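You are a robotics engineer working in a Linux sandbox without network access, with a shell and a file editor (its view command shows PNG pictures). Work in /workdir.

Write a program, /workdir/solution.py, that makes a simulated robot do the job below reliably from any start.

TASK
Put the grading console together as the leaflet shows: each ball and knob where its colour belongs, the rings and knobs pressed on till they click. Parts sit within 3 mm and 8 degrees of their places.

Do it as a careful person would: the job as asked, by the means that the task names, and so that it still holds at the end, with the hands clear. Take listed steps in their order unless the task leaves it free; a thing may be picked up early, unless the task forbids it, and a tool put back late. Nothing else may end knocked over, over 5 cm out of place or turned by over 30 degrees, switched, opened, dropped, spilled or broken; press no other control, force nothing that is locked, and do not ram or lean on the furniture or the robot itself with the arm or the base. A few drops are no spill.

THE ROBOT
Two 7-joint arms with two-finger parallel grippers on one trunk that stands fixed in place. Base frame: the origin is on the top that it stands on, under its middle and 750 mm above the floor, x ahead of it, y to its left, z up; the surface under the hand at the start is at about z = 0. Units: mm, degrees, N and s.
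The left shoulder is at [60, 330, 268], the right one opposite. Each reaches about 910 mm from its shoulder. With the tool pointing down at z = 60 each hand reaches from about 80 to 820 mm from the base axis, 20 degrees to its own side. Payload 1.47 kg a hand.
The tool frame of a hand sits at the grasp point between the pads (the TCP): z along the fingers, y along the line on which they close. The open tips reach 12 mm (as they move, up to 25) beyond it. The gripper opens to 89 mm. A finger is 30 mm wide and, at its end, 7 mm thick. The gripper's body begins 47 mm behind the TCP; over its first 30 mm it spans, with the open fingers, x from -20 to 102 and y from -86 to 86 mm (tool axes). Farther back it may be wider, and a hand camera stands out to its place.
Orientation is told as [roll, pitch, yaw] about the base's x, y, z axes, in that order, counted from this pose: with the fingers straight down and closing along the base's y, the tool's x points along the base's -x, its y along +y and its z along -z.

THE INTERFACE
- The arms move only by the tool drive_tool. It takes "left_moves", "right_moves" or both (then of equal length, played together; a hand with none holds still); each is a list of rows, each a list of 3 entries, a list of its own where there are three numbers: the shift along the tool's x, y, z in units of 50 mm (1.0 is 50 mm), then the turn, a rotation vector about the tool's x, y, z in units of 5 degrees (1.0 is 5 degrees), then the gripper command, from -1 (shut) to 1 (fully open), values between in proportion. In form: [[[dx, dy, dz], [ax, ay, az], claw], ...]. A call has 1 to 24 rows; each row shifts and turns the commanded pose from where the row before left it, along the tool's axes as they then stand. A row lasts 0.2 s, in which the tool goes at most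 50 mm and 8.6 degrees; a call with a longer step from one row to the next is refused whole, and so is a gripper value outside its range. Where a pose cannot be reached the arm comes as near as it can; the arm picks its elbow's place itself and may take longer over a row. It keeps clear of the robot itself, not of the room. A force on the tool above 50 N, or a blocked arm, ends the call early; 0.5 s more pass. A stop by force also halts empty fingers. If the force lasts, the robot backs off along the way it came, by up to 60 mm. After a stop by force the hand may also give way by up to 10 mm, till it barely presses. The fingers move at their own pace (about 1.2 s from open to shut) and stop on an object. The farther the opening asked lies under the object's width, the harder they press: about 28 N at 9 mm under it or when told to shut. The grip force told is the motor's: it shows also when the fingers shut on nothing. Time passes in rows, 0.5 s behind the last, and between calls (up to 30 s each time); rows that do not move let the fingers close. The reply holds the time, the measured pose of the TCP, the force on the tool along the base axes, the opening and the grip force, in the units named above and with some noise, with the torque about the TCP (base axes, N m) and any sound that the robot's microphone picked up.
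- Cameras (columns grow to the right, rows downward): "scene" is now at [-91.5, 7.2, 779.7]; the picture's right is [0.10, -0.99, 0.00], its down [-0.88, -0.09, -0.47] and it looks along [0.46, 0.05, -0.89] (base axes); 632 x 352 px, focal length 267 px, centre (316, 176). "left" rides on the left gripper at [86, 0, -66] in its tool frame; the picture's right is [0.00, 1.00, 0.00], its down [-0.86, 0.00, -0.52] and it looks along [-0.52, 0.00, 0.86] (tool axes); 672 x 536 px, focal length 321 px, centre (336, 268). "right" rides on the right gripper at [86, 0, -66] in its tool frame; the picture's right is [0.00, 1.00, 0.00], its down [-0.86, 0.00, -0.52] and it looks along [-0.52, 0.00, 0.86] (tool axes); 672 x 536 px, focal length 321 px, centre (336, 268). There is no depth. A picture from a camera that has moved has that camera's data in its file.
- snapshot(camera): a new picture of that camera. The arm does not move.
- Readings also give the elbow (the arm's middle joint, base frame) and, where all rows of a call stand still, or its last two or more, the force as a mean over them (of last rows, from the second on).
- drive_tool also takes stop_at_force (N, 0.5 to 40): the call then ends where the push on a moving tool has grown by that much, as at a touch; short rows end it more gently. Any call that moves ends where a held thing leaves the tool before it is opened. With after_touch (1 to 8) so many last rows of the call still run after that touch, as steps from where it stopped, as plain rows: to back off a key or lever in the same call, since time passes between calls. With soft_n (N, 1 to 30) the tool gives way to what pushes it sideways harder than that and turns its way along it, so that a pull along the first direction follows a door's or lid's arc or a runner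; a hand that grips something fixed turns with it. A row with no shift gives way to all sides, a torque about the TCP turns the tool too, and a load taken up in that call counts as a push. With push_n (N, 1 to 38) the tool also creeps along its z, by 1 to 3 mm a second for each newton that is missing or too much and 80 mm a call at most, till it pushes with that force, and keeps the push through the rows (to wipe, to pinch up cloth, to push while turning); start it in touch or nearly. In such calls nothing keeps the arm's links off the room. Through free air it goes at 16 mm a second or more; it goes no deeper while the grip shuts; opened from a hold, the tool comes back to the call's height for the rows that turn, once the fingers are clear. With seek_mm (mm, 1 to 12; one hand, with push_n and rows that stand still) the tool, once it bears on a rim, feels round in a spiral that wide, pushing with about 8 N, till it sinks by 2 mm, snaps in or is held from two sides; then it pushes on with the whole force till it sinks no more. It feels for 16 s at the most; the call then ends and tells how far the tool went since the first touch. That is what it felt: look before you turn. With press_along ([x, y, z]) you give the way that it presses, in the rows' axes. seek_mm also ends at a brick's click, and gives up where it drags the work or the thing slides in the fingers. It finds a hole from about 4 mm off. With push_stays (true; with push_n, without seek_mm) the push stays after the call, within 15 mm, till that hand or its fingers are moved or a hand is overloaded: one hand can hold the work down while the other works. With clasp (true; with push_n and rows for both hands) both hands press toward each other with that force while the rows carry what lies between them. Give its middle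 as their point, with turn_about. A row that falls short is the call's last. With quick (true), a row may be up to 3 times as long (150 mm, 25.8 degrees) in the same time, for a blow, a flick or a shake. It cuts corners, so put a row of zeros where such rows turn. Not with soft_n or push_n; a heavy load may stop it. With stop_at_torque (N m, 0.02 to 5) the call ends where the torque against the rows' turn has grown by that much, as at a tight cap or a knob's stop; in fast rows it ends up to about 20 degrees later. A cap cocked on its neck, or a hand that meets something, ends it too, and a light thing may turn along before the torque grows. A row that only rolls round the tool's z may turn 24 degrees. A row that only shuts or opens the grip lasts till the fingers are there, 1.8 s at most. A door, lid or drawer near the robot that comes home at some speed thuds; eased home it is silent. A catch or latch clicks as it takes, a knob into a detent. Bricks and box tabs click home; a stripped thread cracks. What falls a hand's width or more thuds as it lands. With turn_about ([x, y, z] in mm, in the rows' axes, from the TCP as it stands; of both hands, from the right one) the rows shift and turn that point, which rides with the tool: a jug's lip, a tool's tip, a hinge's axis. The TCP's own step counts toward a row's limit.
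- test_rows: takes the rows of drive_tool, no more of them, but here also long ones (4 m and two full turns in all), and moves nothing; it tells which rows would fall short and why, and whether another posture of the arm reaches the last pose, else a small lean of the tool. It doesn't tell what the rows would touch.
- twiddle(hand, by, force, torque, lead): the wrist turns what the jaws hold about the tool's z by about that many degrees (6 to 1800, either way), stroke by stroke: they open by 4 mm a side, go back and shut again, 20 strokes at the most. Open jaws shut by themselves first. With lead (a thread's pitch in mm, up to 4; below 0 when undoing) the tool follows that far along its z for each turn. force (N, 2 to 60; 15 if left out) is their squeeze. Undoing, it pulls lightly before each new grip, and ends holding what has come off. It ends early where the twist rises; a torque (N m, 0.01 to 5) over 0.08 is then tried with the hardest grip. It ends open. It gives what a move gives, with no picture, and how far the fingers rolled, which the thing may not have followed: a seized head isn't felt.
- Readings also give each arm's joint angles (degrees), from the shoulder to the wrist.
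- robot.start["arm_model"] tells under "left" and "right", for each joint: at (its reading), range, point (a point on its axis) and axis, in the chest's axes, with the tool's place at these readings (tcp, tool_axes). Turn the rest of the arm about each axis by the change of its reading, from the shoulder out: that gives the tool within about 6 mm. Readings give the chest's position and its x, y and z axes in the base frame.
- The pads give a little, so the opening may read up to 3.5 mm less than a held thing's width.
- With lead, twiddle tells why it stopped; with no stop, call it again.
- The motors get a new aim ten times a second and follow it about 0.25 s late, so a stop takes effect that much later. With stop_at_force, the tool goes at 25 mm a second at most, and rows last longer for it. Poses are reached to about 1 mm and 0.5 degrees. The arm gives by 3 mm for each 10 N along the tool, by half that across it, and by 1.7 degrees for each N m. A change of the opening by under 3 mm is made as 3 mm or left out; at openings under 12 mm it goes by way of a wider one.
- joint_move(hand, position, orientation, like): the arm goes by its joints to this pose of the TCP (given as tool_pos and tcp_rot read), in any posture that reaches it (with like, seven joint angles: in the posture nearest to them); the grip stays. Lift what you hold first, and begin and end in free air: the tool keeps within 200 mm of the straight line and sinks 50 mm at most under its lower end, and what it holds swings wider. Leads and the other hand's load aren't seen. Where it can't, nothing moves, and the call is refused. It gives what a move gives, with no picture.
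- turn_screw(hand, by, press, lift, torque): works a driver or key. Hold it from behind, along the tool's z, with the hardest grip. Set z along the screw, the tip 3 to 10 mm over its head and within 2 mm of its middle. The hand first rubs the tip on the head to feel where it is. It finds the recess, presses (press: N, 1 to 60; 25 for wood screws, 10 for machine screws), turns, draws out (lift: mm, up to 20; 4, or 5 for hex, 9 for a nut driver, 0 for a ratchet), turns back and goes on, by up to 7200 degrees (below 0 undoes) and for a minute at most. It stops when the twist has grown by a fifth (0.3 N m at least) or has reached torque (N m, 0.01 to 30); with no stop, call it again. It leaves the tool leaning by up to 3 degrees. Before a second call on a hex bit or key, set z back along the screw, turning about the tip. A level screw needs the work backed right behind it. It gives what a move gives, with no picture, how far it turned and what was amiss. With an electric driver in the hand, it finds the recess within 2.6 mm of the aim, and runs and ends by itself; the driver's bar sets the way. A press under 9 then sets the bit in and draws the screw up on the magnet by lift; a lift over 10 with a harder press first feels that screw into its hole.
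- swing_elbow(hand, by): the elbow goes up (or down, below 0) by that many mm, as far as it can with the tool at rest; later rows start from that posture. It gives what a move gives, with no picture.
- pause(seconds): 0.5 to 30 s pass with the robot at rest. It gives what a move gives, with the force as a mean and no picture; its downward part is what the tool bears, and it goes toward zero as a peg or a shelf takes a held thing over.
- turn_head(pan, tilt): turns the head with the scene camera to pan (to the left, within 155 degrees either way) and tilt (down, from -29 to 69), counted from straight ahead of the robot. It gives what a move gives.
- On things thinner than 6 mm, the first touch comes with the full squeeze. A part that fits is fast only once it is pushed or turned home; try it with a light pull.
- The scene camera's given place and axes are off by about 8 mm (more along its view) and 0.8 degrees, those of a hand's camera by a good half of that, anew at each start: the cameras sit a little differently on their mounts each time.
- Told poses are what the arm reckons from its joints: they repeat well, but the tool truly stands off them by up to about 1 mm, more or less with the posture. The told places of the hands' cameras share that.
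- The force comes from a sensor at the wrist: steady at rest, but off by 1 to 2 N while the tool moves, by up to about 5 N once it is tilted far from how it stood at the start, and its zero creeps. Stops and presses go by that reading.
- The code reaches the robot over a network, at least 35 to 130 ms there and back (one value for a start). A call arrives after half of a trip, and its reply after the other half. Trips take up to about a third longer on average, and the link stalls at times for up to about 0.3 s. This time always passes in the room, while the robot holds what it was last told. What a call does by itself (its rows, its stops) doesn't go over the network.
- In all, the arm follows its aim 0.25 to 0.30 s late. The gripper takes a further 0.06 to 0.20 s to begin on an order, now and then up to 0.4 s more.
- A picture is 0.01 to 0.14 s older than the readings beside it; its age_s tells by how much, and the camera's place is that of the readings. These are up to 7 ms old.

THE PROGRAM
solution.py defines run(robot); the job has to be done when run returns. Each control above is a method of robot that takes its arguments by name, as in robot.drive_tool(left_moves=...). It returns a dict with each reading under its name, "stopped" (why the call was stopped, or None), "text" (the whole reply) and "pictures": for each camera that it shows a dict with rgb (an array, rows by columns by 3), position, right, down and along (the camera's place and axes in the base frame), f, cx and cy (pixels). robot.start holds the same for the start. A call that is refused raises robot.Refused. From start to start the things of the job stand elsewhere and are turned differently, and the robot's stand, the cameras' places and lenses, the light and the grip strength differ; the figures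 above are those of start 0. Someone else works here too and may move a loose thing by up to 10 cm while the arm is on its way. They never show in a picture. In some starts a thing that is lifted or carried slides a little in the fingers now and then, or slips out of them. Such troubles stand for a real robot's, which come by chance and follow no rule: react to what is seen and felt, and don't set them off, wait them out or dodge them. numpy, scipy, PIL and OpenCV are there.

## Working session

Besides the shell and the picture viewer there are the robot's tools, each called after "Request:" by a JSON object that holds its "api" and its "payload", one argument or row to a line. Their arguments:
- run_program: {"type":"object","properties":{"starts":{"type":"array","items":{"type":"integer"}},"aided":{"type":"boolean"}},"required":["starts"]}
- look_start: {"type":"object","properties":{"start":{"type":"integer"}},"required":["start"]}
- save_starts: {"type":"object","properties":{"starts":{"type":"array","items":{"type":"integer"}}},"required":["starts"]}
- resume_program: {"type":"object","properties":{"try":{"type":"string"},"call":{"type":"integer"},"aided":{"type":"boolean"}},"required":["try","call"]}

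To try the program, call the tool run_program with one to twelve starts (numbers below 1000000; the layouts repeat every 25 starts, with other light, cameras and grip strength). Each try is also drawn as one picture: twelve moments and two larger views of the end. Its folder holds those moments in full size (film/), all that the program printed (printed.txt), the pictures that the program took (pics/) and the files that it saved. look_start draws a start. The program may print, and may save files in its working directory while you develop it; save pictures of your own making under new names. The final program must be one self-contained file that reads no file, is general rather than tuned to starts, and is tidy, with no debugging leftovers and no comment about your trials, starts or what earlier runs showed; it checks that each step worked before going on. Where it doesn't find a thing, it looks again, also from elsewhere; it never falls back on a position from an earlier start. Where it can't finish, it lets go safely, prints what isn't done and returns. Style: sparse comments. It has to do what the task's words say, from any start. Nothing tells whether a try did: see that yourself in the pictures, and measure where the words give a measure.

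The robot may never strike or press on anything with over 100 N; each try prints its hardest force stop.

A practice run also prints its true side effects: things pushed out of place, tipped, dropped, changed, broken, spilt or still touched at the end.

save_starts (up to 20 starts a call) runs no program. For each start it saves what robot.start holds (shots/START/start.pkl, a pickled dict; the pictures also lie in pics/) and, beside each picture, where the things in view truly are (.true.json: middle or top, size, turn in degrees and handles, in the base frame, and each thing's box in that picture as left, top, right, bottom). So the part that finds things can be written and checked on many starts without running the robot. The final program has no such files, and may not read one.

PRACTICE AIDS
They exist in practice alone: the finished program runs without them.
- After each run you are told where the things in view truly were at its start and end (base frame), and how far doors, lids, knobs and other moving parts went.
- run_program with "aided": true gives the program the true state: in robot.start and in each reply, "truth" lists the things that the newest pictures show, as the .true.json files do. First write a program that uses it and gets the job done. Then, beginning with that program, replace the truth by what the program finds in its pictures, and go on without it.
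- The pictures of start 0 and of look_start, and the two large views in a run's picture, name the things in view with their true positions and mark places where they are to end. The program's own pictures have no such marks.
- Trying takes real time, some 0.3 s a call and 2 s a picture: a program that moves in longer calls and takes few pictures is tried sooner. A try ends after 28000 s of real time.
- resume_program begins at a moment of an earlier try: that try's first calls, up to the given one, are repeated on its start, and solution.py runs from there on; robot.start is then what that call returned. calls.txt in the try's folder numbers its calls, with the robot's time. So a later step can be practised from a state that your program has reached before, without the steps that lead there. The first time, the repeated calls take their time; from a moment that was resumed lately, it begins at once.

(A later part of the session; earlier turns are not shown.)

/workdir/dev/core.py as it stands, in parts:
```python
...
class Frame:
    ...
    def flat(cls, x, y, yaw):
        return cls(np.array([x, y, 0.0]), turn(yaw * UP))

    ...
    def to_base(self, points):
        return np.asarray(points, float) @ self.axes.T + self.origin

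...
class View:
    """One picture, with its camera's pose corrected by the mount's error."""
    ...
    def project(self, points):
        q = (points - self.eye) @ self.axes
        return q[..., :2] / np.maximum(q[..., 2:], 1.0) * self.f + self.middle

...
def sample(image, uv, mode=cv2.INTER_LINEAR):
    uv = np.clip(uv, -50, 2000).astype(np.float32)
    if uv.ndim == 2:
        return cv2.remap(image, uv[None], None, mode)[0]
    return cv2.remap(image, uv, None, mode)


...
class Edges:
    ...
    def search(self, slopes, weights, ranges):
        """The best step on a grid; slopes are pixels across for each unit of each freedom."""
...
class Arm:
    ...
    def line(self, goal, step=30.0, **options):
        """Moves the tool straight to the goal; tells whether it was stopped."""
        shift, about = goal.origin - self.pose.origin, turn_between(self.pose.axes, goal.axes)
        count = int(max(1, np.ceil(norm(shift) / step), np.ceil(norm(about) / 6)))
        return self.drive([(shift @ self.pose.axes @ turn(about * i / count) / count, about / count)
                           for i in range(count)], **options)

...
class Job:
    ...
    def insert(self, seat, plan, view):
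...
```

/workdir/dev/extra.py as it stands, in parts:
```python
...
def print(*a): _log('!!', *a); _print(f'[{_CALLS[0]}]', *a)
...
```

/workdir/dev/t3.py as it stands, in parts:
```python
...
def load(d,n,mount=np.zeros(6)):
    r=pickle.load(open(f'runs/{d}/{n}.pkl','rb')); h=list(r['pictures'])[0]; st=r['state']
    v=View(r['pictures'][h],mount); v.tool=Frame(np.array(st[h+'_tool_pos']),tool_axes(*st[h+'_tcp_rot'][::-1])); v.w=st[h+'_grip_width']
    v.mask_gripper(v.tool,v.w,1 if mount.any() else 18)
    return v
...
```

```bash
cd /workdir; cat /tmp/m1.txt | cut -c1-330; ls -la --time-style=full-iso runs/007_start0 runs/007_start2 | cut -c24-; head -30 runs/007_start0/printed.txt | cut -c1-150; head -75 runs/007_start0/log.txt | cut -c1-420
```

```text
6 done 11 jm 59 pics 57 T 381 cpu 52 blub:l0 greb:l6 orab:l6 silr:l12[x8 z20 s-15 w75 j0] silr:l3 silr:r0 redk:r30[x0 z17 s-90 w38 j0] (down 32 [-205, -40, 28] l0) redk:r9 (down 9 [-21, -270, 39] l62) redk:r4 grek:l0 bluk:l0 yelk:l1 whik:l1
10 done 11 jm 45 pics 47 T 320 cpu 28 blub:l0 greb:l3 orab:l0 silr:r1 silr:l4 silr:r0 redk:r8 grek:r3 bluk:r3 yelk:r2 whik:r0
11 done 11 jm 51 pics 52 T 350 cpu 37 blub:l0 greb:l6 orab:l1 silr:l5 silr:l2 silr:r0 redk:r1 grek:l2 bluk:l2 yelk:l0 whik:l10 (down 12 [-205, -31, 28] l62) whik:l2
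blue knob at y = 0 on the console: there is no clear way for the arm
12 done 11 jm 50 pics 52 T 344 cpu 49 blub:l6 greb:l0 orab:l0 silr:l5 silr:l0 silr:r0 redk:l3 grek:l0 bluk:l14[x-0 z24 s-60 w38 j0] (down 8 [-137, -240, 46] l-30) bluk:l0 yelk:l0 whik:r3
orange ball at y = -108 on the console: it is nowhere to be seen
white knob at y = -128 on the console: no place was found to let go of it
white knob at y = -128 on the console: no place was found to let go of it
white knob at y = -128 on the console: no place was found to let go of it
white knob at y = -128 on the console: no place was found to let go of it
white knob at y = -128 on the console: no place was found to let go of it
white knob at y = -128 on the console: no place was found to let go of it
white knob at y = -128 on the console: no place was found to let go of it
white knob at y = -128 on the console: no place was found to let go of it
white knob at y = -128 on the console: no place was found to let go of it
orange ball at y = -108 on the console: it is nowhere to be seen
orange ball at y = -108 on the console: it is nowhere to be seen
20 done 9 jm 152 pics 177 T 623 cpu 57 blub:l0 greb:l0 silr:l2 silr:l0 redk:l6 grek:l0 bluk:l2 yelk:l11[x-8 z20 s-30 w38 j0] (down 6 [-96, -260, 42] l-10) yelk:l0 whik:l30[x0 z17 s-90 w38 j0] (down 31 [-205, -240, 28] l0) whik:l11[x-8 z17 s90 w38 j0] whik:l0
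blue ball at y = 108 on the console: it is nowhere to be seen
green knob at y = 64 on the console: it is nowhere to be seen
blue ball at y = 108 on the console: it is nowhere to be seen
green knob at y = 64 on the console: it is nowhere to be seen
blue ball at y = 108 on the console: it is nowhere to be seen
green knob at y = 64 on the console: it is nowhere to be seen
21 done 8 jm 231 pics 182 T 712 cpu 69 greb:l0 orab:l0 silr:l7 silr:l3 redk:l0 bluk:l6 yelk:l0 whik:l2
22 done 11 jm 51 pics 51 T 342 cpu 40 blub:l0 greb:l0 orab:l0 silr:l0 silr:l2 silr:r0 redk:r8 grek:l3 bluk:l12[x-8 z17 s90 w38 j0] (down 9 [95, 391, 28] l62) bluk:l0 yelk:l2 whik:l1
23 done 11 jm 47 pics 47 T 320 cpu 44 blub:r3 greb:l0 orab:l4 silr:r0 silr:l4 silr:r7 redk:l3 grek:l2 bluk:l0 yelk:l1 whik:l2
24 done 11 jm 62 pics 61 T 370 cpu 19 blub:l2 greb:l0 orab:l2 silr:l0 silr:r0 silr:r0 redk:r1 grek:r5 bluk:l13[x-8 z17 s90 w38 j0] (down 10 [-241, -110, 28] l62) bluk:l1 yelk:l3 whik:l4


t    4096 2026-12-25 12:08:34.647513534 +0000 .
t    4096 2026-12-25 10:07:29.899513534 +0000 ..
t   27371 1970-01-01 00:00:00.000000000 +0000 calls.txt
t    4096 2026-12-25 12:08:33.663513534 +0000 film
t 1496732 1970-01-01 00:00:00.000000000 +0000 film.png
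t  208546 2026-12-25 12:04:04.194016034 +0000 log.txt
t  756876 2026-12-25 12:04:04.299513534 +0000 looks.pkl
t   20480 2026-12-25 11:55:01.705691319 +0000 pics
t    5459 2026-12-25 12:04:04.311513534 +0000 printed.txt
t   72932 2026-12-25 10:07:22.513370565 +0000 solution.py



t    4096 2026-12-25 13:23:43.035513534 +0000 .
t    4096 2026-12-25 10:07:29.899513534 +0000 ..
t   46459 1970-01-01 00:00:00.000000000 +0000 calls.txt
t    4096 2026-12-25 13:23:42.515513534 +0000 film
t 1490577 1970-01-01 00:00:00.000000000 +0000 film.png
t  331994 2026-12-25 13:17:15.427513534 +0000 log.txt
t 1346196 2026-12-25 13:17:15.499513534 +0000 looks.pkl
t   36864 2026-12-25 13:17:03.897804879 +0000 pics
t    4327 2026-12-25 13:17:15.507513534 +0000 printed.txt
t   72932 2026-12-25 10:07:29.904974384 +0000 solution.py
[258] grey ball at y = 0 on the console: the fingers did not close on it
[265] grey ball at y = 0 on the console: the fingers did not close on it
[272] grey ball at y = 0 on the console: the fingers did not close on it
[275] grey ball at y = 0 on the console: it is not where it was
[277] grey ball at y = 0 on the console: it is not where it was
[295] orange ball at y = -108 on the console: it is not where it was
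[559] silver ring at y = 0 on the console: it is not where it was
[561] silver ring at y = 0 on the console: it is not where it was
[561] silver ring at y = 0 on the console: joint_move was refused: it found no way there; nothing moved
[561] silver ring at y = 0 on the console: joint_move was refused: it found no way there; nothing moved
[561] silver ring at y = 0 on the console: joint_move was refused: it found no way there; nothing moved
[561] silver ring at y = 0 on the console: joint_move was refused: it found no way there; nothing moved
[561] silver ring at y = 0 on the console: joint_move was refused: it found no way there; nothing moved
[561] silver ring at y = 0 on the console: joint_move was refused: it found no way there; nothing moved
[561] silver ring at y = 0 on the console: joint_move was refused: it found no way there; nothing moved
[629] yellow knob at y = -64 on the console: it slipped out of the fingers
[659] yellow knob at y = -64 on the console: it slipped out of the fingers
[944] silver ring at y = 0 on the console: joint_move was refused: it found no way there; nothing moved
[944] silver ring at y = 0 on the console: joint_move was refused: it found no way there; nothing moved
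[944] silver ring at y = 0 on the console: joint_move was refused: it found no way there; nothing moved
[944] silver ring at y = 0 on the console: joint_move was refused: it found no way there; nothing moved
[944] silver ring at y = 0 on the console: joint_move was refused: it found no way there; nothing moved
[944] silver ring at y = 0 on the console: joint_move was refused: it found no way there; nothing moved
[944] silver ring at y = 0 on the console: joint_move was refused: it found no way there; nothing moved
[944] silver ring at y = 0 on the console: joint_move was refused: it found no way there; nothing moved
[944] silver ring at y = 0 on the console: joint_move was refused: it found no way there; nothing moved
[944] silver ring at y = -108 on the console: joint_move was refused: it found no way there; nothing moved
[944] silver ring at y = -108 on the console: joint_move was refused: it found no way there; nothing moved
[944] silver ring at y = -108 on the console: joint_move was refused: it found no way there; nothing moved
[944] silver ring at y = -108 on the console: joint_move was refused: it found no way there; nothing moved
 1 t2.8 joint l  [182.2, 592.8, 308.2] [0.0, -0.1, 104.9] F [0.3, -0.3, -0.2] w 88.8 [-61.0, -38.0, -3.0, 137.0, -2.0, 81.0, -138.0]  
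 2 t6.0 joint r  [181.9, -592.9, 307.6] [0.1, 0.1, -105.0] F [0.5, 0.3, 0.4] w 88.8 [-61.0, -38.0, -3.0, 137.0, -2.0, 81.0, -138.0]  
  PLAN look_at left cost 1.6 [386.4, -25.0, 257.7] [42.0, 12.0, 0.0, 96.0, 12.0, 86.0, -141.0] 0.0 
 5 t13.4 joint l  [385.7, -25.4, 257.0] [0.0, 18.2, -0.1] F [0.5, 0.3, -0.3] w 88.8 [42.0, 12.0, -0.0, 96.0, 12.0, 86.0, -141.0]  
 6 LOOK find_console
    fit_console [6.09, 2.33, -6.78] -0.40 s0.91 1.0s
    fit_console [-0.0, 0.0, -6.78] -0.00 s0.91 0.0s
  PLAN look_at left cost 2.3 [320.4, 38.0, 127.7] [46.0, -14.0, 0.0, 154.0, 23.0, 26.0, -54.0] 0.0 
 7 t17.1 joint l  [319.9, 38.1, 127.7] [0.1, 18.0, 100.1] F [-0.4, 0.1, 0.2] w 88.8 [46.0, -14.0, 0.0, 155.0, 23.0, 26.0, -54.0]  
 8 LOOK calibrate_hand
    fit_console [2.83, 4.37, -7.46] -0.01 s0.95 0.2s
  PLAN look_at left cost 2.4 [273.4, -43.5, 147.7] [68.0, -1.0, 0.0, 134.0, -24.0, 49.0, 104.0] 0.0 
 9 t21.5 joint l  [273.7, -43.4, 147.9] [-0.1, 17.9, -160.0] F [-0.1, 0.0, 0.0] w 88.8 [56.0, -1.0, 12.0, 134.0, -24.0, 49.0, 103.0]  
 10 LOOK calibrate_hand
    fit_console [-3.01, 5.46, -7.13] 0.00 s0.92 0.8s
    calibrate [5.15, -0.21, -7.28, -0.21, -0.43, -0.07] [360.4, -20.05, 0.0] -0.44 0.1s
  PLAN look_at left cost 0.0 [361.8, 196.5, 220.7] [35.0, -26.0, 0.0, 144.0, -20.0, 65.0, 104.0] 0.0 
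 11 t24.5 joint l  [361.9, 195.3, 220.6] [0.1, 18.3, -120.1] F [0.2, -0.2, 0.4] w 88.8 [37.0, -26.0, -2.0, 144.0, -21.0, 65.0, 105.0]  
 12 LOOK get_ready
    find_parts orange ball [504.6, 298.3, 31.0] [0.0, 0.0, 1.0] s0.66 | green knob [455.1, 276.9, 20.5] [0.0, 0.0, 1.0] s0.63 | grey ball [236.3, 191.2, 31.0] [0.0, 0.0, 1.0] s0.62 | white knob [352.1, 250.4, 20.5] [0.0, 0.0, 1.0] s0.60 | blue ball [299.5, 294.0, 31.0] [0.0, 0.0, 1.0] s0.59 | grey ball [337.3, 105.5, 67.0] [0.0, 0.0, 1.0] s0.55 | yellow knob [182.2, 10.4, 9.5] [0.0, 0.0, 1.0] s0.54 | silver ring [331
  PLAN look_at left cost 1.9 [123.4, 20.9, 220.7] [86.0, -42.0, 0.0, 158.0, -16.0, 53.0, 55.0] 0.0 
 13 t31.7 joint l  [123.8, 20.9, 220.8] [-0.1, 17.9, 140.1] F [-0.2, -0.2, 0.2] w 88.8 [84.0, -42.0, 2.0, 158.0, -14.0, 52.0, 53.0]  
 14 LOOK get_ready
    find_parts yellow knob [184.0, 9.3, 9.5] [0.0, 0.0, 1.0] s0.69 | white knob [223.6, -132.3, 20.5] [0.0, 0.0, 1.0] s0.63 | grey ball [237.9, 188.7, 31.0] [0.0, 0.0, 1.0] s0.61 | silver ring [325.6, 83.2, 52.5] [0.0, 0.0, 1.0] s0.49 | grey ball [313.7, 74.7, 67.0] [0.0, 0.0, 1.0] s0.47 3.5s
  PLAN look_at right cost 3.0 [391.8, -19.8, 257.7] [37.0, 8.0, 0.0, 102.0, 11.0, 85.0, -145.0] 0.0 
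 15 t39.1 joint l  [182.3, 592.8, 308.5] [-0.2, -0.2, -76.3] F [0.1, 0.1, 0.5] w 88.8 [-64.0, -37.0, -1.0, 136.0, -0.0, 81.0, 39.0]  
 16 t42.0 joint r  [391.1, -19.5, 258.1] [0.0, 18.1, 0.1] F [0.2, 0.1, -0.3] w 88.8 [35.0, 8.0, 2.0, 102.0, 11.0, 85.0, -145.0]  
 17 LOOK calibrate_hand
    fit_console [-2.67, -3.98, 2.14] 0.44 s0.94 1.6s
  PLAN look_at right cost 2.3 [319.7, -80.3, 127.7] [41.0, -20.0, 0.0, 159.0, 24.0, 28.0, -60.0] 0.0 
 18 t46.4 joint r  [319.9, -80.6, 127.2] [0.0, 17.9, -100.0] F [0.4, 0.0, -0.5] w 88.8 [40.0, -20.0, 0.0, 159.0, 24.0, 28.0, -60.0]  
 19 LOOK calibrate_hand
    fit_console [-3.27, 3.72, 2.56] 0.42 s0.97 0.7s
  PLAN look_at right cost 2.4 [272.7, 1.2, 147.7] [65.0, -9.0, 0.0, 142.0, -25.0, 48.0, 102.0] 0.0 
 20 t51.2 joint r  [272.8, 1.7, 147.7] [0.0, 17.9, 160.0] F [0.3, -0.4, 0.2] w 88.8 [58.0, -9.0, 7.0, 142.0, -23.0, 48.0, 101.0]  
 21 LOOK calibrate_hand
    fit_console [3.98, 2.93, 2.12] 0.46 s0.93 1.9s
    calibrate [3.32, 3.03, 3.02, 0.21, 0.15, 0.04] [360.29, -19.86, 0.0] 0.02 0.0s
  PLAN look_at right cost 4.3 [159.5, 196.9, 220.7] [81.0, 2.0, 0.0, 121.0, -10.0, 40.0, 28.0] 0.0 
  PLAN look_at right cost 4.5 [200.9, 189.6, 220.7] [72.0, 3.0, 0.0, 120.0, 12.0, 42.0, -36.0] 0.0 
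  PLAN look_at right cost 5.3 [237.2, 210.6, 220.7] [66.0, 16.0, 0.0, 101.0, 20.0, 60.0, -84.0] 0.0 
  PLAN look_at right cost 1.6 [403.3, 19.6, 220.7] [53.0, 5.0, 0.0, 114.0, -20.0, 64.0, 102.0] 0.0 
 22 t55.2 joint r  [403.6, 19.5, 220.5] [0.2, 18.0, 140.3] F [0.3, 0.3, 0.0] w 88.8 [51.0, 5.0, 2.0, 114.0, -20.0, 64.0, 102.0]  
 23 LOOK get_ready
    find_parts red knob [343.6, -247.9, 20.5] [0.0, 0.0, 1.0] s0.80 | orange ball [503.4, 299.6, 31.0] [0.0, 0.0, 1.0] s0.69 | blue knob [246.7, -207.1, 20.5] [0.0, 0.0, 1.0] s0.67 | grey ball [235.5, 190.4, 31.0] [0.0, 0.0, 1.0] s0.66 | blue ball [298.5, 294.3, 31.0] [0.0, 0.0, 1.0] s0.66 | white knob [224.2, -132.3, 20.5] [0.0, 0.0, 1.0] s0.65 | green knob [453.6, 277.6, 20.5] [0.0, 0.0, 1.0] s0.61 | grey ball [343
  PLAN look_at right cost 1.8 [179.7, -229.5, 220.7] [59.0, -58.0, 0.0, 160.0, -12.0, 92.0, 140.0] 0.0 
 24 t62.4 joint r  [179.4, -229.8, 220.7] [-0.1, 17.9, 100.2] F [-0.2, 0.1, 0.2] w 88.8 [55.0, -58.0, 3.0, 160.0, -10.0, 91.0, 137.0]  
 25 LOOK get_ready
    find_parts red knob [342.5, -248.3, 20.5] [0.0, 0.0, 1.0] s0.78 | blue knob [246.0, -207.2, 20.5] [0.0, 0.0, 1.0] s0.70 | yellow knob [182.9, 9.4, 9.5] [0.0, 0.0, 1.0] s0.67 | silver ring [177.7, -285.4, 11.4] [-0.29, 0.0, 0.96] s0.63 | grey ball [323.3, -145.5, 67.0] [0.0, 0.0, 1.0] s0.62 | silver ring [430.6, -313.1, 16.5] [0.0, 0.0, 1.0] s0.59 | white knob [223.9, -132.9, 20.5] [0.0, 0.0, 1.0] s0.59 | silver r
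  PLAN look_at right cost 0.0 [401.0, -229.4, 220.7] [26.0, -13.0, 0.0, 132.0, -15.0, 73.0, 131.0] 0.0 
 26 t68.9 joint r  [401.7, -229.0, 220.6] [0.2, 18.1, 79.9] F [0.6, 0.0, 0.5] w 88.8 [24.0, -13.0, 2.0, 131.0, -15.0, 73.0, 131.0]  
 27 LOOK get_ready
    find_parts blue knob [246.4, -207.6, 20.5] [0.0, 0.0, 1.0] s0.84 | red knob [343.5, -248.4, 20.5] [0.0, 0.0, 1.0] s0.76 | silver ring [177.7, -285.6, 11.4] [-0.26, -0.01, 0.96] s0.71 | white knob [224.5, -132.7, 20.5] [0.0, 0.0, 1.0] s0.66 | silver ring [432.5, -313.3, 16.5] [0.0, 0.0, 1.0] s0.61 | yellow knob [183.0, 9.1, 9.5] [0.0, 0.0, 1.0] s0.61 | grey ball [337.2, -146.3, 67.0] [0.0, 0.0, 1.0] s0.56 | silver
==== blue ball at y = 108 on the console
  PLAN line_up left cost 33.0 [299.5, 294.0, 49.3] [9.0, -41.0, 0.0, 168.0, -0.0, 53.0, 39.0] 56.0 blue ball [0.0, 0.0, 18.3] [0.0, 0.0, -1.0] s0.59
 28 t76.6 joint r  [182.0, -593.1, 308.1] [0.2, 0.1, -1.5] F [0.3, 0.1, 0.3] w 88.8 [-65.0, -37.0, -0.0, 136.0, -0.0, 81.0, 117.0]  
 29 t78.8 joint l  [300.3, 293.5, 130.3] [0.0, -0.2, -150.1] F [0.2, -0.2, 0.1] w 88.8 [8.0, -41.0, 0.0, 168.0, 0.0, 53.0, 38.0]  
 30 t80.2 drive l  [299.9, 293.8, 130.7] [-0.1, 0.0, -150.0] F [-0.3, -0.1, 0.0] w 56.0   
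 31 LOOK line_up
    find_parts blue ball [298.1, 292.6, 31.0] [0.0, 0.0, 1.0] s0.61 | white knob [352.1, 255.9, 20.5] [0.0, 0.0, 1.0] s0.51 | white knob [274.0, 256.8, 20.5] [0.0, 0.0, 1.0] s0.46 2.2s
 32 t84.4 drive l  [297.3, 292.5, 93.9] [-0.2, -0.1, -150.1] F [0.1, 0.1, -0.4] w 56.0   
 33 t87.4 drive l {'stop_at_force': 6} [299.4, 292.9, 50.1] [0.5, 0.1, -150.0] F [0.3, 0.1, 0.3] w 56.0   
 34 t88.8 drive l  [299.5, 292.9, 50.2] [0.5, 0.1, -150.0] F [0.1, -0.1, 0.4] w 40.0   
 35 t90.4 drive l  [298.8, 292.8, 130.1] [0.5, 0.0, -150.0] F [0.0, -0.1, -0.7] w 40.0   
  PLAN deliver left cost 2.6 [356.1, 381.1, 39.2] [-10.0, -25.0, 0.0, 158.0, -0.0, 47.0, 35.0] 54.0 blue ball [-1.4, -0.0, 19.2] [-0.0, -0.0, -1.0] s0.61
 36 t92.5 joint l  [355.5, 381.0, 131.3] [0.1, -0.2, -135.3] F [0.3, -0.2, -0.4] w 40.0 [-10.0, -26.0, -0.0, 158.0, 0.0, 47.0, 35.0]  
 37 LOOK deliver
    fit_held blue ball [-1.4, -0.0, 19.2] [-0.0, -0.0, -1.0] s0.61 -> blue ball [-1.6, -0.1, 20.4] [0.0, -0.0, -1.0] s0.77 0.0s
    find_parts green knob [453.2, 275.7, 20.5] [0.0, 0.0, 1.0] s0.64 1.9s
 38 t95.9 drive l  [356.5, 381.1, 64.9] [-0.1, 0.2, -134.8] F [-0.1, -0.2, -0.3] w 40.0   
 39 t99.2 drive l {'stop_at_force': 4} [356.4, 380.9, 39.2] [-0.1, 0.1, -134.8] F [0.1, 0.1, -0.4] w 40.0   
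 40 t100.4 drive l  [356.3, 380.9, 39.2] [0.1, 0.0, -134.9] F [-0.1, 0.0, -0.1] w 54.5   
 41 t102.6 drive l  [357.4, 381.7, 114.0] [0.1, 0.0, -134.9] F [-0.2, -0.1, -0.2] w 54.5   
  PLAN look_at left cost 0.0 [308.2, 340.4, 220.7] [9.0, -61.0, 0.0, 166.0, -15.0, 64.0, 54.0] 0.0 
 42 t104.3 joint l  [308.3, 340.5, 220.4] [0.0, 18.2, -140.1] F [-0.1, 0.2, 0.3] w 54.5 [8.0, -62.0, 1.0, 166.0, -14.0, 64.0, 54.0]  
```

```bash
cd /workdir; grep -n -B1 "refused" runs/007_start0/log.txt | grep PLAN | cut -c1-170 | head -12; echo; n=$(grep -n "refused" runs/007_start0/log.txt | head -1 | cut -d: -f1); sed -n "$((n-16)),$((n))p" runs/007_start0/log.txt | cut -c1-260; echo; grep -B1 "refused" runs/007_start2/log.txt | grep PLAN | cut -c1-170 | head -14; grep -h "joint" runs/007_start2/log.txt | grep -v refused | awk '{print}' | grep "stopped\|heard\|thud" | head; grep -h "thud" runs/007_start2/log.txt | cut -c1-250 | head
```

```text
868-  PLAN line_up left cost 15.1 [169.6, -286.5, 31.1] [81.0, 30.0, 0.0, 95.0, -3.0, 47.0, 111.0] 75.0 silver ring [8.0, 0.0, 19.8] [-0.26, 0.0, -0.97] s0.63
870-  PLAN line_up left cost 20.0 [171.7, -285.3, 33.2] [76.0, 45.0, 0.0, 67.0, 10.0, 78.0, 60.0] 75.0 silver ring [11.0, 0.0, 19.8] [-0.5, 0.0, -0.87] s0.63
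872-  PLAN line_up left cost 27.1 [169.6, -286.5, 31.1] [81.0, 30.0, 0.0, 95.0, -3.0, 47.0, 111.0] 75.0 silver ring [8.0, 0.0, 19.8] [-0.26, 0.0, -0.97] s0.63
874-  PLAN line_up left cost 32.0 [171.7, -285.3, 33.2] [76.0, 45.0, 0.0, 67.0, 10.0, 78.0, 60.0] 75.0 silver ring [11.0, 0.0, 19.8] [-0.5, 0.0, -0.87] s0.63
876-  PLAN line_up left cost 39.1 [169.6, -286.5, 31.1] [81.0, 30.0, 0.0, 95.0, -3.0, 47.0, 111.0] 75.0 silver ring [8.0, 0.0, 19.8] [-0.26, 0.0, -0.97] s0.63
878-  PLAN line_up left cost 41.8 [171.7, -285.4, 33.2] [77.0, 53.0, 0.0, 53.0, 7.0, 90.0, -130.0] 75.0 silver ring [-11.0, 0.0, 19.8] [0.5, 0.0, -0.87] s0.63
880-  PLAN line_up left cost 44.0 [171.7, -285.3, 33.2] [76.0, 45.0, 0.0, 67.0, 10.0, 78.0, 60.0] 75.0 silver ring [11.0, 0.0, 19.8] [-0.5, 0.0, -0.87] s0.63
1455-  PLAN line_up left cost 28.4 [171.4, -288.1, 30.1] [81.0, 29.0, 0.0, 99.0, -7.0, 41.0, 143.0] 75.0 silver ring [8.0, 0.0, 19.8] [-0.26, 0.0, -0.97] s0.73
1457-  PLAN line_up left cost 40.4 [171.4, -288.1, 30.1] [81.0, 29.0, 0.0, 99.0, -7.0, 41.0, 143.0] 75.0 silver ring [8.0, 0.0, 19.8] [-0.26, 0.0, -0.97] s0.73
1459-  PLAN line_up left cost 52.4 [171.4, -288.1, 30.1] [81.0, 29.0, 0.0, 99.0, -7.0, 41.0, 143.0] 75.0 silver ring [8.0, 0.0, 19.8] [-0.26, 0.0, -0.97] s0.73
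1461-  PLAN line_up left cost 52.5 [170.2, -285.9, 29.9] [80.0, 38.0, 0.0, 81.0, 0.0, 64.0, 80.0] 75.0 silver ring [8.0, 0.0, 19.8] [-0.26, 0.0, -0.97] s0.73
1463-  PLAN line_up left cost 64.4 [171.4, -288.1, 30.1] [81.0, 29.0, 0.0, 99.0, -7.0, 41.0, 143.0] 75.0 silver ring [8.0, 0.0, 19.8] [-0.26, 0.0, -0.97] s0.73

 554 t1113.1 drive l {'stop_at_force': 4} [135.0, -61.2, 38.9] [0.2, 0.1, 112.7] F [0.3, -0.7, -1.3] w 39.5   
 555 t1114.3 drive l  [134.9, -61.3, 38.9] [-0.3, 0.3, 112.7] F [0.0, -0.5, -0.5] w 54.5   
 556 t1115.7 drive l  [135.1, -61.1, 114.2] [-0.3, 0.4, 112.7] F [0.0, -0.9, -0.9] w 54.5   
==== silver ring at y = 0 on the console
  PLAN line_up left cost 0.0 [330.9, -19.3, 70.5] [52.0, 4.0, 0.0, 132.0, -0.0, 44.0, 7.0] 75.0 silver ring [0.0, 0.0, 18.0] [0.0, 0.0, -1.0] s0.44
 557 t1118.3 joint l  [329.5, -20.0, 115.7] [0.1, 0.0, 134.8] F [0.2, -0.4, -0.6] w 54.5 [56.0, 4.0, -4.0, 132.0, 0.0, 44.0, 7.0]  
 558 t1120.3 drive l  [330.6, -18.9, 115.3] [0.1, 0.0, 134.8] F [0.1, -0.8, -0.7] w 75.2   
 559 LOOK line_up
    find_parts orange ball [134.0, -59.6, 20.0] [0.0, 0.0, 1.0] s0.90 | white knob [222.8, -130.8, 20.5] [0.0, 0.0, 1.0] s0.67 2.2s
!! silver ring at y = 0 on the console: it is not where it was
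  PLAN line_up left cost 6.9 [339.1, 79.2, 70.5] [42.0, -8.0, 0.0, 146.0, -0.0, 42.0, 12.0] 75.0 silver ring [-8.0, 0.0, 18.0] [0.0, 0.0, -1.0] s0.48
 560 t1125.1 joint l  [338.9, 79.2, 115.8] [0.1, 0.2, 149.9] F [0.5, -0.8, -0.3] w 75.2 [42.0, -8.0, 0.0, 146.0, 0.0, 42.0, 12.0]  
 561 LOOK line_up
    find_parts orange ball [133.2, -59.9, 20.0] [0.0, 0.0, 1.0] s0.82 | yellow knob [182.3, 10.8, 9.5] [0.0, 0.0, 1.0] s0.46 | grey ball [346.5, 83.0, 67.0] [0.0, 0.0, 1.0] s0.43 2.4s
!! silver ring at y = 0 on the console: it is not where it was
  PLAN line_up left cost 15.1 [169.6, -286.5, 31.1] [81.0, 30.0, 0.0, 95.0, -3.0, 47.0, 111.0] 75.0 silver ring [8.0, 0.0, 19.8] [-0.26, 0.0, -0.97] s0.63
!! silver ring at y = 0 on the console: joint_move was refused: it found no way there; nothing moved

  PLAN line_up left cost 8.8 [179.3, -223.5, 31.6] [84.0, 23.0, 0.0, 107.0, -25.0, 50.0, 85.0] 75.0 silver ring [0.0, 0.0, 19.5] [0.0, 0.0, -1.0] s0.58
  PLAN line_up left cost 12.3 [179.3, -223.5, 31.6] [84.0, 23.0, 0.0, 107.0, -25.0, 50.0, -65.0] 68.0 silver ring [0.0, 0.0, 19.5] [0.0, 0.0, -1.0] s0.58
  PLAN line_up left cost 12.4 [176.9, -221.7, 32.4] [82.0, 29.0, 0.0, 93.0, -10.0, 65.0, -135.0] 75.0 silver ring [-8.0, 0.0, 19.8] [0.26, 0.0, -0.97] s0.58
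  PLAN line_up left cost 13.3 [176.9, -221.7, 32.4] [82.0, 29.0, 0.0, 93.0, -10.0, 65.0, 45.0] 75.0 silver ring [8.0, 0.0, 19.8] [-0.26, 0.0, -0.97] s0.58
  PLAN line_up left cost 13.8 [179.3, -223.5, 31.6] [84.0, 23.0, 0.0, 107.0, -25.0, 50.0, 115.0] 68.0 silver ring [0.0, 0.0, 19.5] [0.0, 0.0, -1.0] s0.58
  PLAN line_up left cost 13.6 [176.9, -225.2, 32.5] [79.0, 18.0, 0.0, 117.0, -11.0, 33.0, 129.0] 75.0 silver ring [8.0, 0.0, 19.8] [-0.26, 0.0, -0.97] s0.58
  PLAN deliver right cost 17.6 [148.7, 37.2, 31.4] [84.0, 12.0, 0.0, 121.0, -14.0, 75.0, -21.0] 36.0 red knob [-7.8, -0.0, 23.1] [-0.87, -0.0, -0.5] s0.58
  PLAN deliver right cost 50.2 [155.9, 96.4, 27.4] [56.0, 70.0, 55.0, 56.0, -38.0, 136.0, -164.0] 36.0 red knob [-4.2, 0.0, 20.4] [0.0, 0.0, 1.0] s0.54
  PLAN line_up left cost 17.3 [179.9, -224.7, 34.1] [73.0, 29.0, 0.0, 95.0, 15.0, 63.0, 67.0] 75.0 silver ring [11.0, 0.0, 19.8] [-0.5, 0.0, -0.87] s0.67
  PLAN line_up left cost 17.5 [179.9, -224.8, 34.0] [75.0, 40.0, 0.0, 76.0, 7.0, 83.0, 48.0] 75.0 silver ring [11.0, 0.0, 19.8] [-0.5, 0.0, -0.87] s0.67
 556 t1082.4 joint r  [368.5, -213.3, 117.9] [0.2, 0.0, -154.2] F [0.1, -0.4, -0.4] w 46.8 [22.0, -17.0, -1.0, 154.0, -1.0, 43.0, -5.0] stopped (right hand): the held thing left the tool; the commanded pose is now the measured one 
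```

View /workdir/runs/007_start2/film.png

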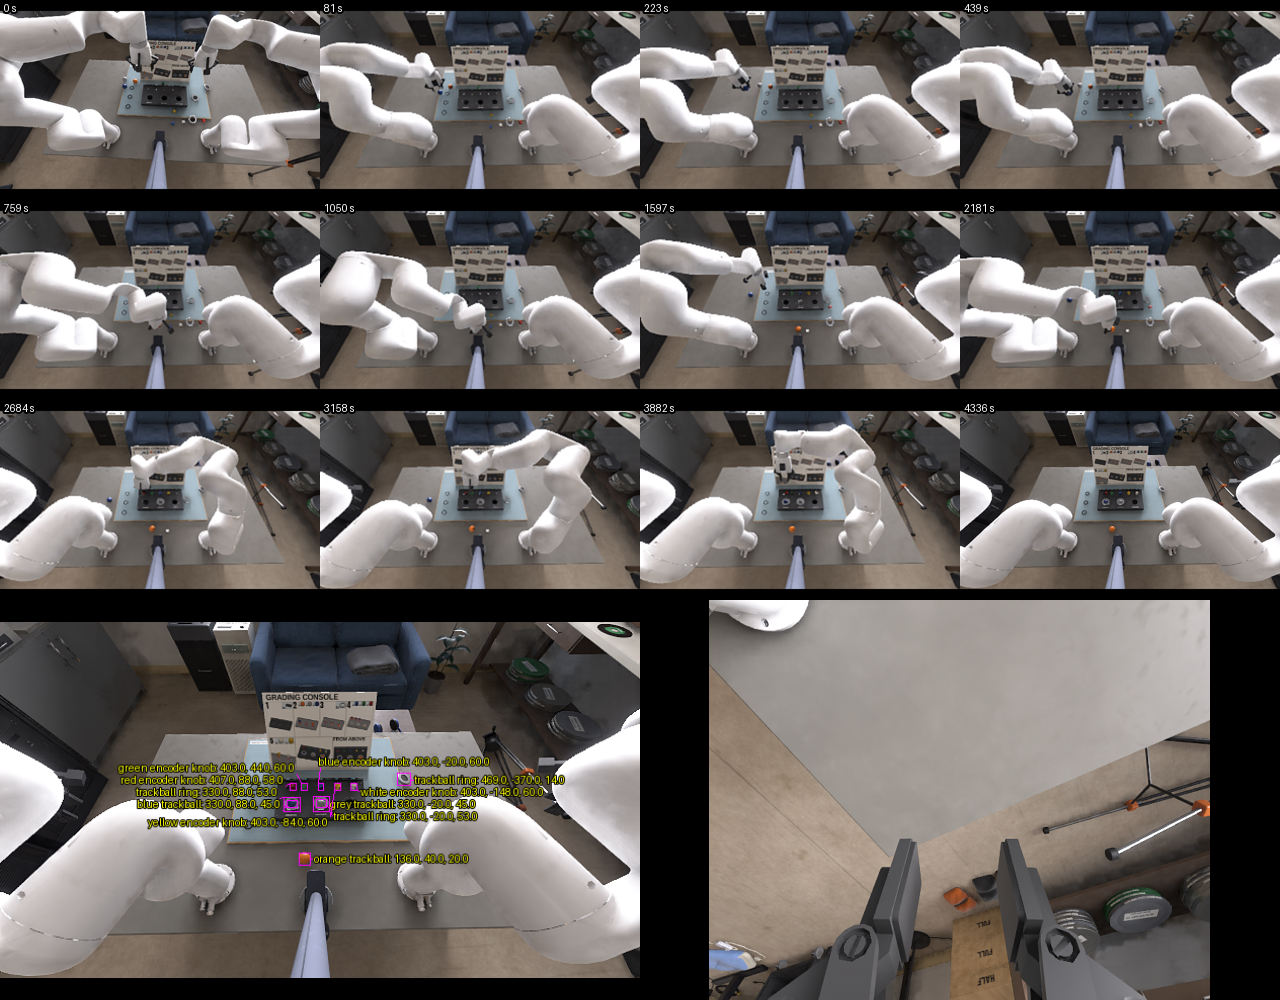

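```bash
cd /workdir; grep " joint r " runs/007_start2/log.txt | python3 -c "
import sys,re
for l in sys.stdin:
    t=float(l.split()[1][1:]); y=float(re.search(r'\[(.*?)\]',l).group(1).split(',')[1])
    if 1040<t<1600 and y<-480: print(l[:190].rstrip())
"; python3 - <<'EOF'
import cv2,numpy as np,glob
ims=[cv2.imread(f'/workdir/shots/{s}/pics/000_scene.png') for s in range(25)]
ims=[cv2.resize(i,(380,212),interpolation=cv2.INTER_AREA) for i in ims]
cv2.imwrite('/workdir/dev/t.png',np.vstack([np.hstack(ims[i:i+5]) for i in range(0,25,5)]))
EOF
ls runs/007_start2/pics | head -12; python3 - <<'EOF'
import os,glob,re
fs=sorted(glob.glob('/workdir/runs/007_start0/pics/*.json'),key=lambda f:int(os.path.basename(f).split('_')[0]))
t0=os.path.getmtime(fs[0]); calls={int(l.split()[0]):float(l.split()[1]) for l in open('/workdir/runs/007_start0/calls.txt')}
print([(os.path.basename(f)[:-5],round(os.path.getmtime(f)-t0),calls.get(int(os.path.basename(f).split('_')[0]))) for f in fs[3:40:3]])
EOF
```

```text
 558 t1088.1 joint r  [183.0, -592.9, 308.6] [-0.3, -0.1, 120.0] F [0.3, -0.5, -0.3] w 46.8 [-66.0, -37.0, 1.0, 136.0, 1.0, 81.0, -6.0]
 575 t1135.2 joint r  [-45.4, -763.2, 159.1] [0.2, -30.0, -22.4] F [0.2, -0.2, 0.0] w 35.6 [-112.0, 3.0, -5.0, 129.0, 37.0, 57.0, 63.0]
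 576 t1136.1 joint r  [-45.1, -763.8, 134.6] [0.2, -30.0, -22.3] F [-0.1, -0.5, -0.1] w 35.6 [-111.0, 5.0, -5.0, 130.0, 39.0, 54.0, 60.0]
 578 t1139.2 joint r  [66.7, -784.4, 220.8] [0.1, 18.0, -0.1] F [-0.1, -0.5, -0.1] w 35.6 [-89.0, -0.0, 8.0, 119.0, -20.0, 65.0, 108.0]
 580 t1146.8 joint r  [142.7, -1044.2, 134.0] [-0.1, -30.2, -142.5] F [-0.2, -0.5, -0.3] w 35.2 [-76.0, 47.0, -0.0, 69.0, -34.0, 55.0, -96.0]
 582 t1150.7 joint r  [87.4, -1014.2, 220.9] [0.2, 18.0, 100.2] F [-0.1, -0.3, -0.3] w 35.6 [-85.0, 30.0, -4.0, 83.0, 6.0, 49.0, -12.0]
 586 t1162.1 joint r  [241.2, -541.1, 220.4] [-0.2, 18.2, -159.9] F [-0.2, -0.3, -0.3] w 35.6 [-60.0, -42.0, -2.0, 156.0, 18.0, 66.0, -90.0]
 588 t1168.6 joint r  [493.0, -559.3, 220.3] [-0.4, 17.8, -140.2] F [0.0, -0.4, -0.4] w 35.6 [-37.0, 1.0, 2.0, 119.0, 21.0, 57.0, -86.0]
 699 t1401.7 joint r  [181.9, -593.2, 308.4] [-0.2, 0.2, -166.9] F [0.2, -0.6, -0.3] w 38.7 [-68.0, -37.0, 2.0, 136.0, 1.0, 81.0, -80.0]
 771 t1530.6 joint r  [182.6, -593.3, 307.7] [-0.2, 0.2, -168.3] F [-0.3, -0.4, -0.5] w 38.7 [-62.0, -37.0, -2.0, 136.0, -1.0, 81.0, -75.0]
000_left.json
000_left.png
000_right.json
000_right.png
000_scene.json
000_scene.png
005_scene.json
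005_scene.png
008_left.json
008_left.png
010_left.json
010_left.png
[('005_scene', 0, 13.4), ('013_left', 0, 31.7), ('022_right', 0, 55.2), ('033_right', 0, 87.4), ('044_left', 0, 109.7), ('064_left', 0, 146.6), ('082_left', 0, 176.9), ('100_left', 0, 212.1), ('117_left', 0, 245.0), ('134_left', 0, 278.6), ('152_left', 0, 310.1), ('168_left', 0, 340.7), ('185_left', 0, 370.9)]
```

View /workdir/dev/t.png

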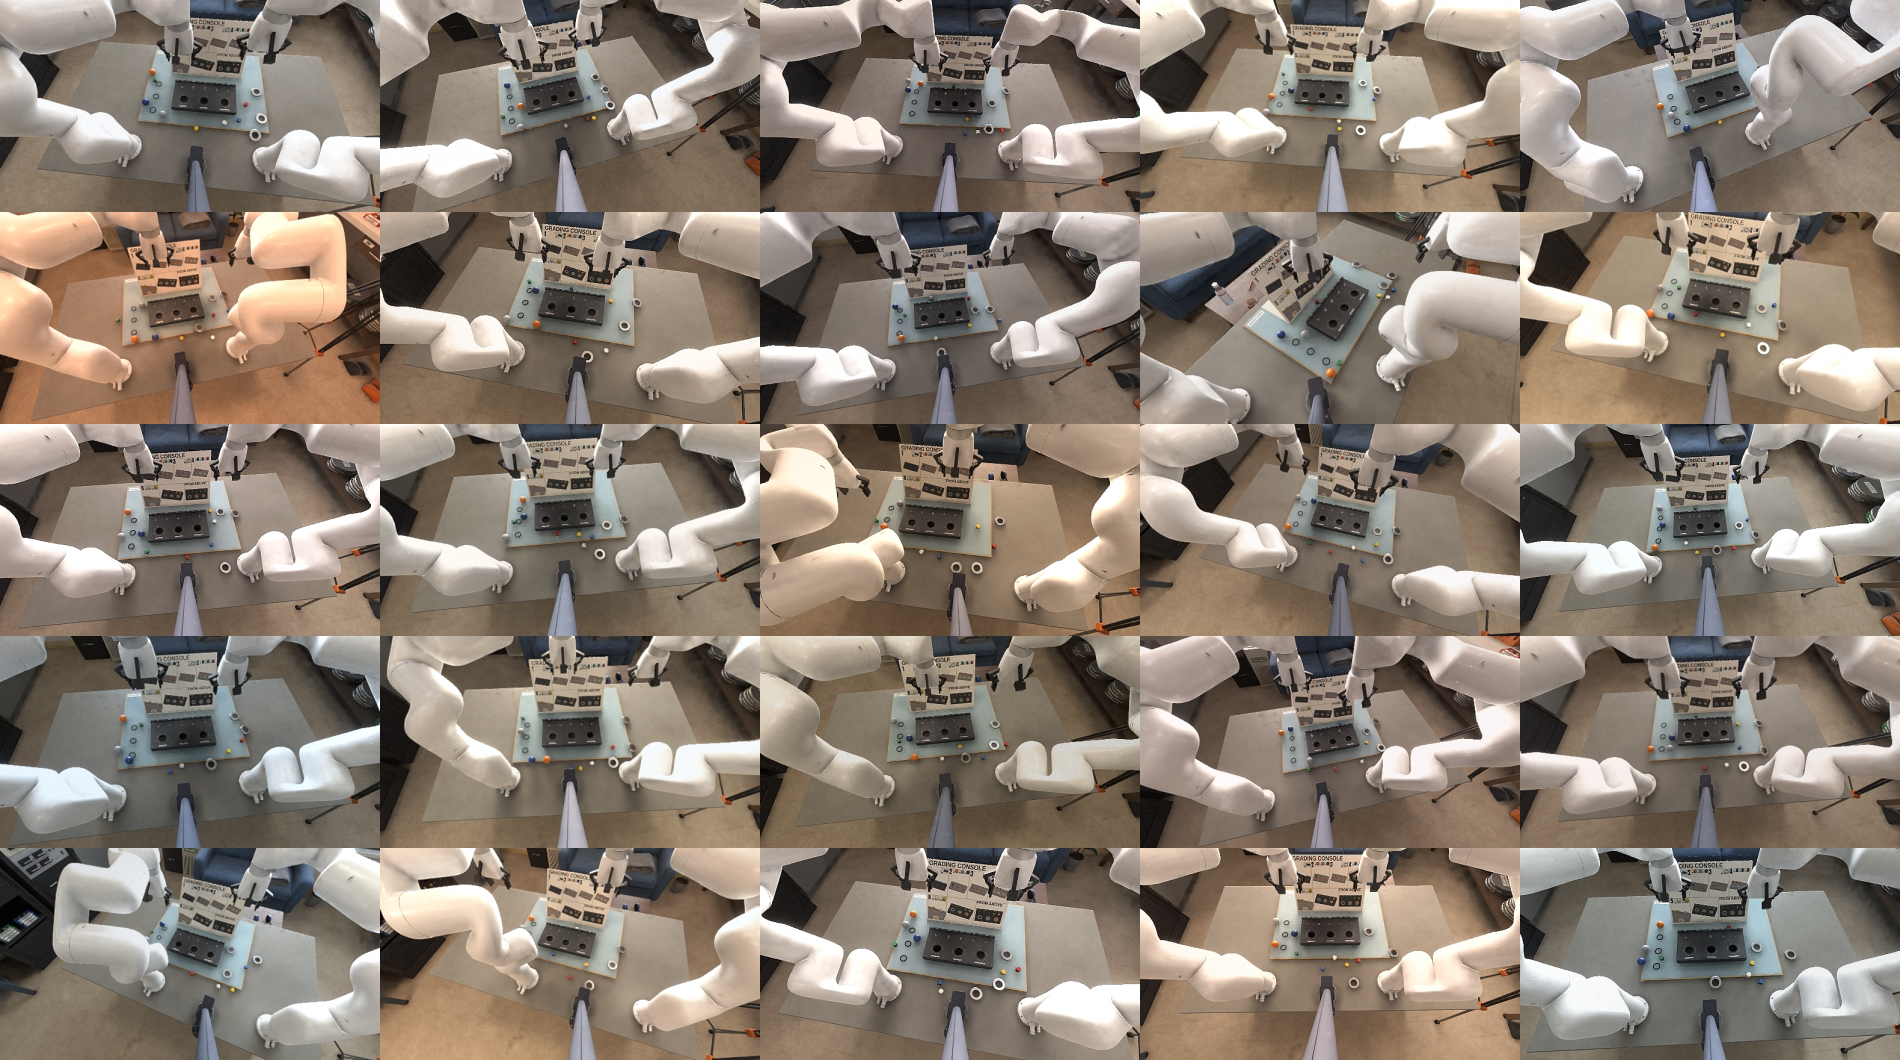

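```bash
cd /workdir; cat > dev/t4.py <<'EOF'
import sys,pickle,json; sys.path.insert(0,'dev')
from core import *
ims=[]
for s in (0,4,8,10,12,20):
    d=pickle.load(open(f'shots/{s}/start.pkl','rb')); b=[t for t in json.load(open(f'shots/{s}/pics/000_scene.true.json'))['things'] if 'body' in t['name']][0]
    f=Frame.flat(*b['centre'][:2],b['yaw']+90); v=View(d['pictures']['scene'])
    X,Y=np.meshgrid(np.arange(600,-800,-3.5),np.arange(1100,-1100,-3.5),indexing='ij')
    im=sample(v.rgb,v.project(f.to_base(np.stack([X,Y,0*X],-1)))).astype(np.uint8)[...,::-1].copy()
    for x in range(-600,601,200): cv2.line(im,(0,int((600-x)/3.5)),(700,int((600-x)/3.5)),(0,0,255) if x==0 else (0,255,255),1)
    for y in range(-1000,1001,200): cv2.line(im,(int((1100-y)/3.5),0),(int((1100-y)/3.5),500),(0,0,255) if y==0 else (0,255,255),1)
    ims.append(im)
cv2.imwrite('dev/t.png',np.vstack([np.hstack(ims[:3]),np.hstack(ims[3:])]))
EOF
python3 dev/t4.py
```

```text
(no output)
```

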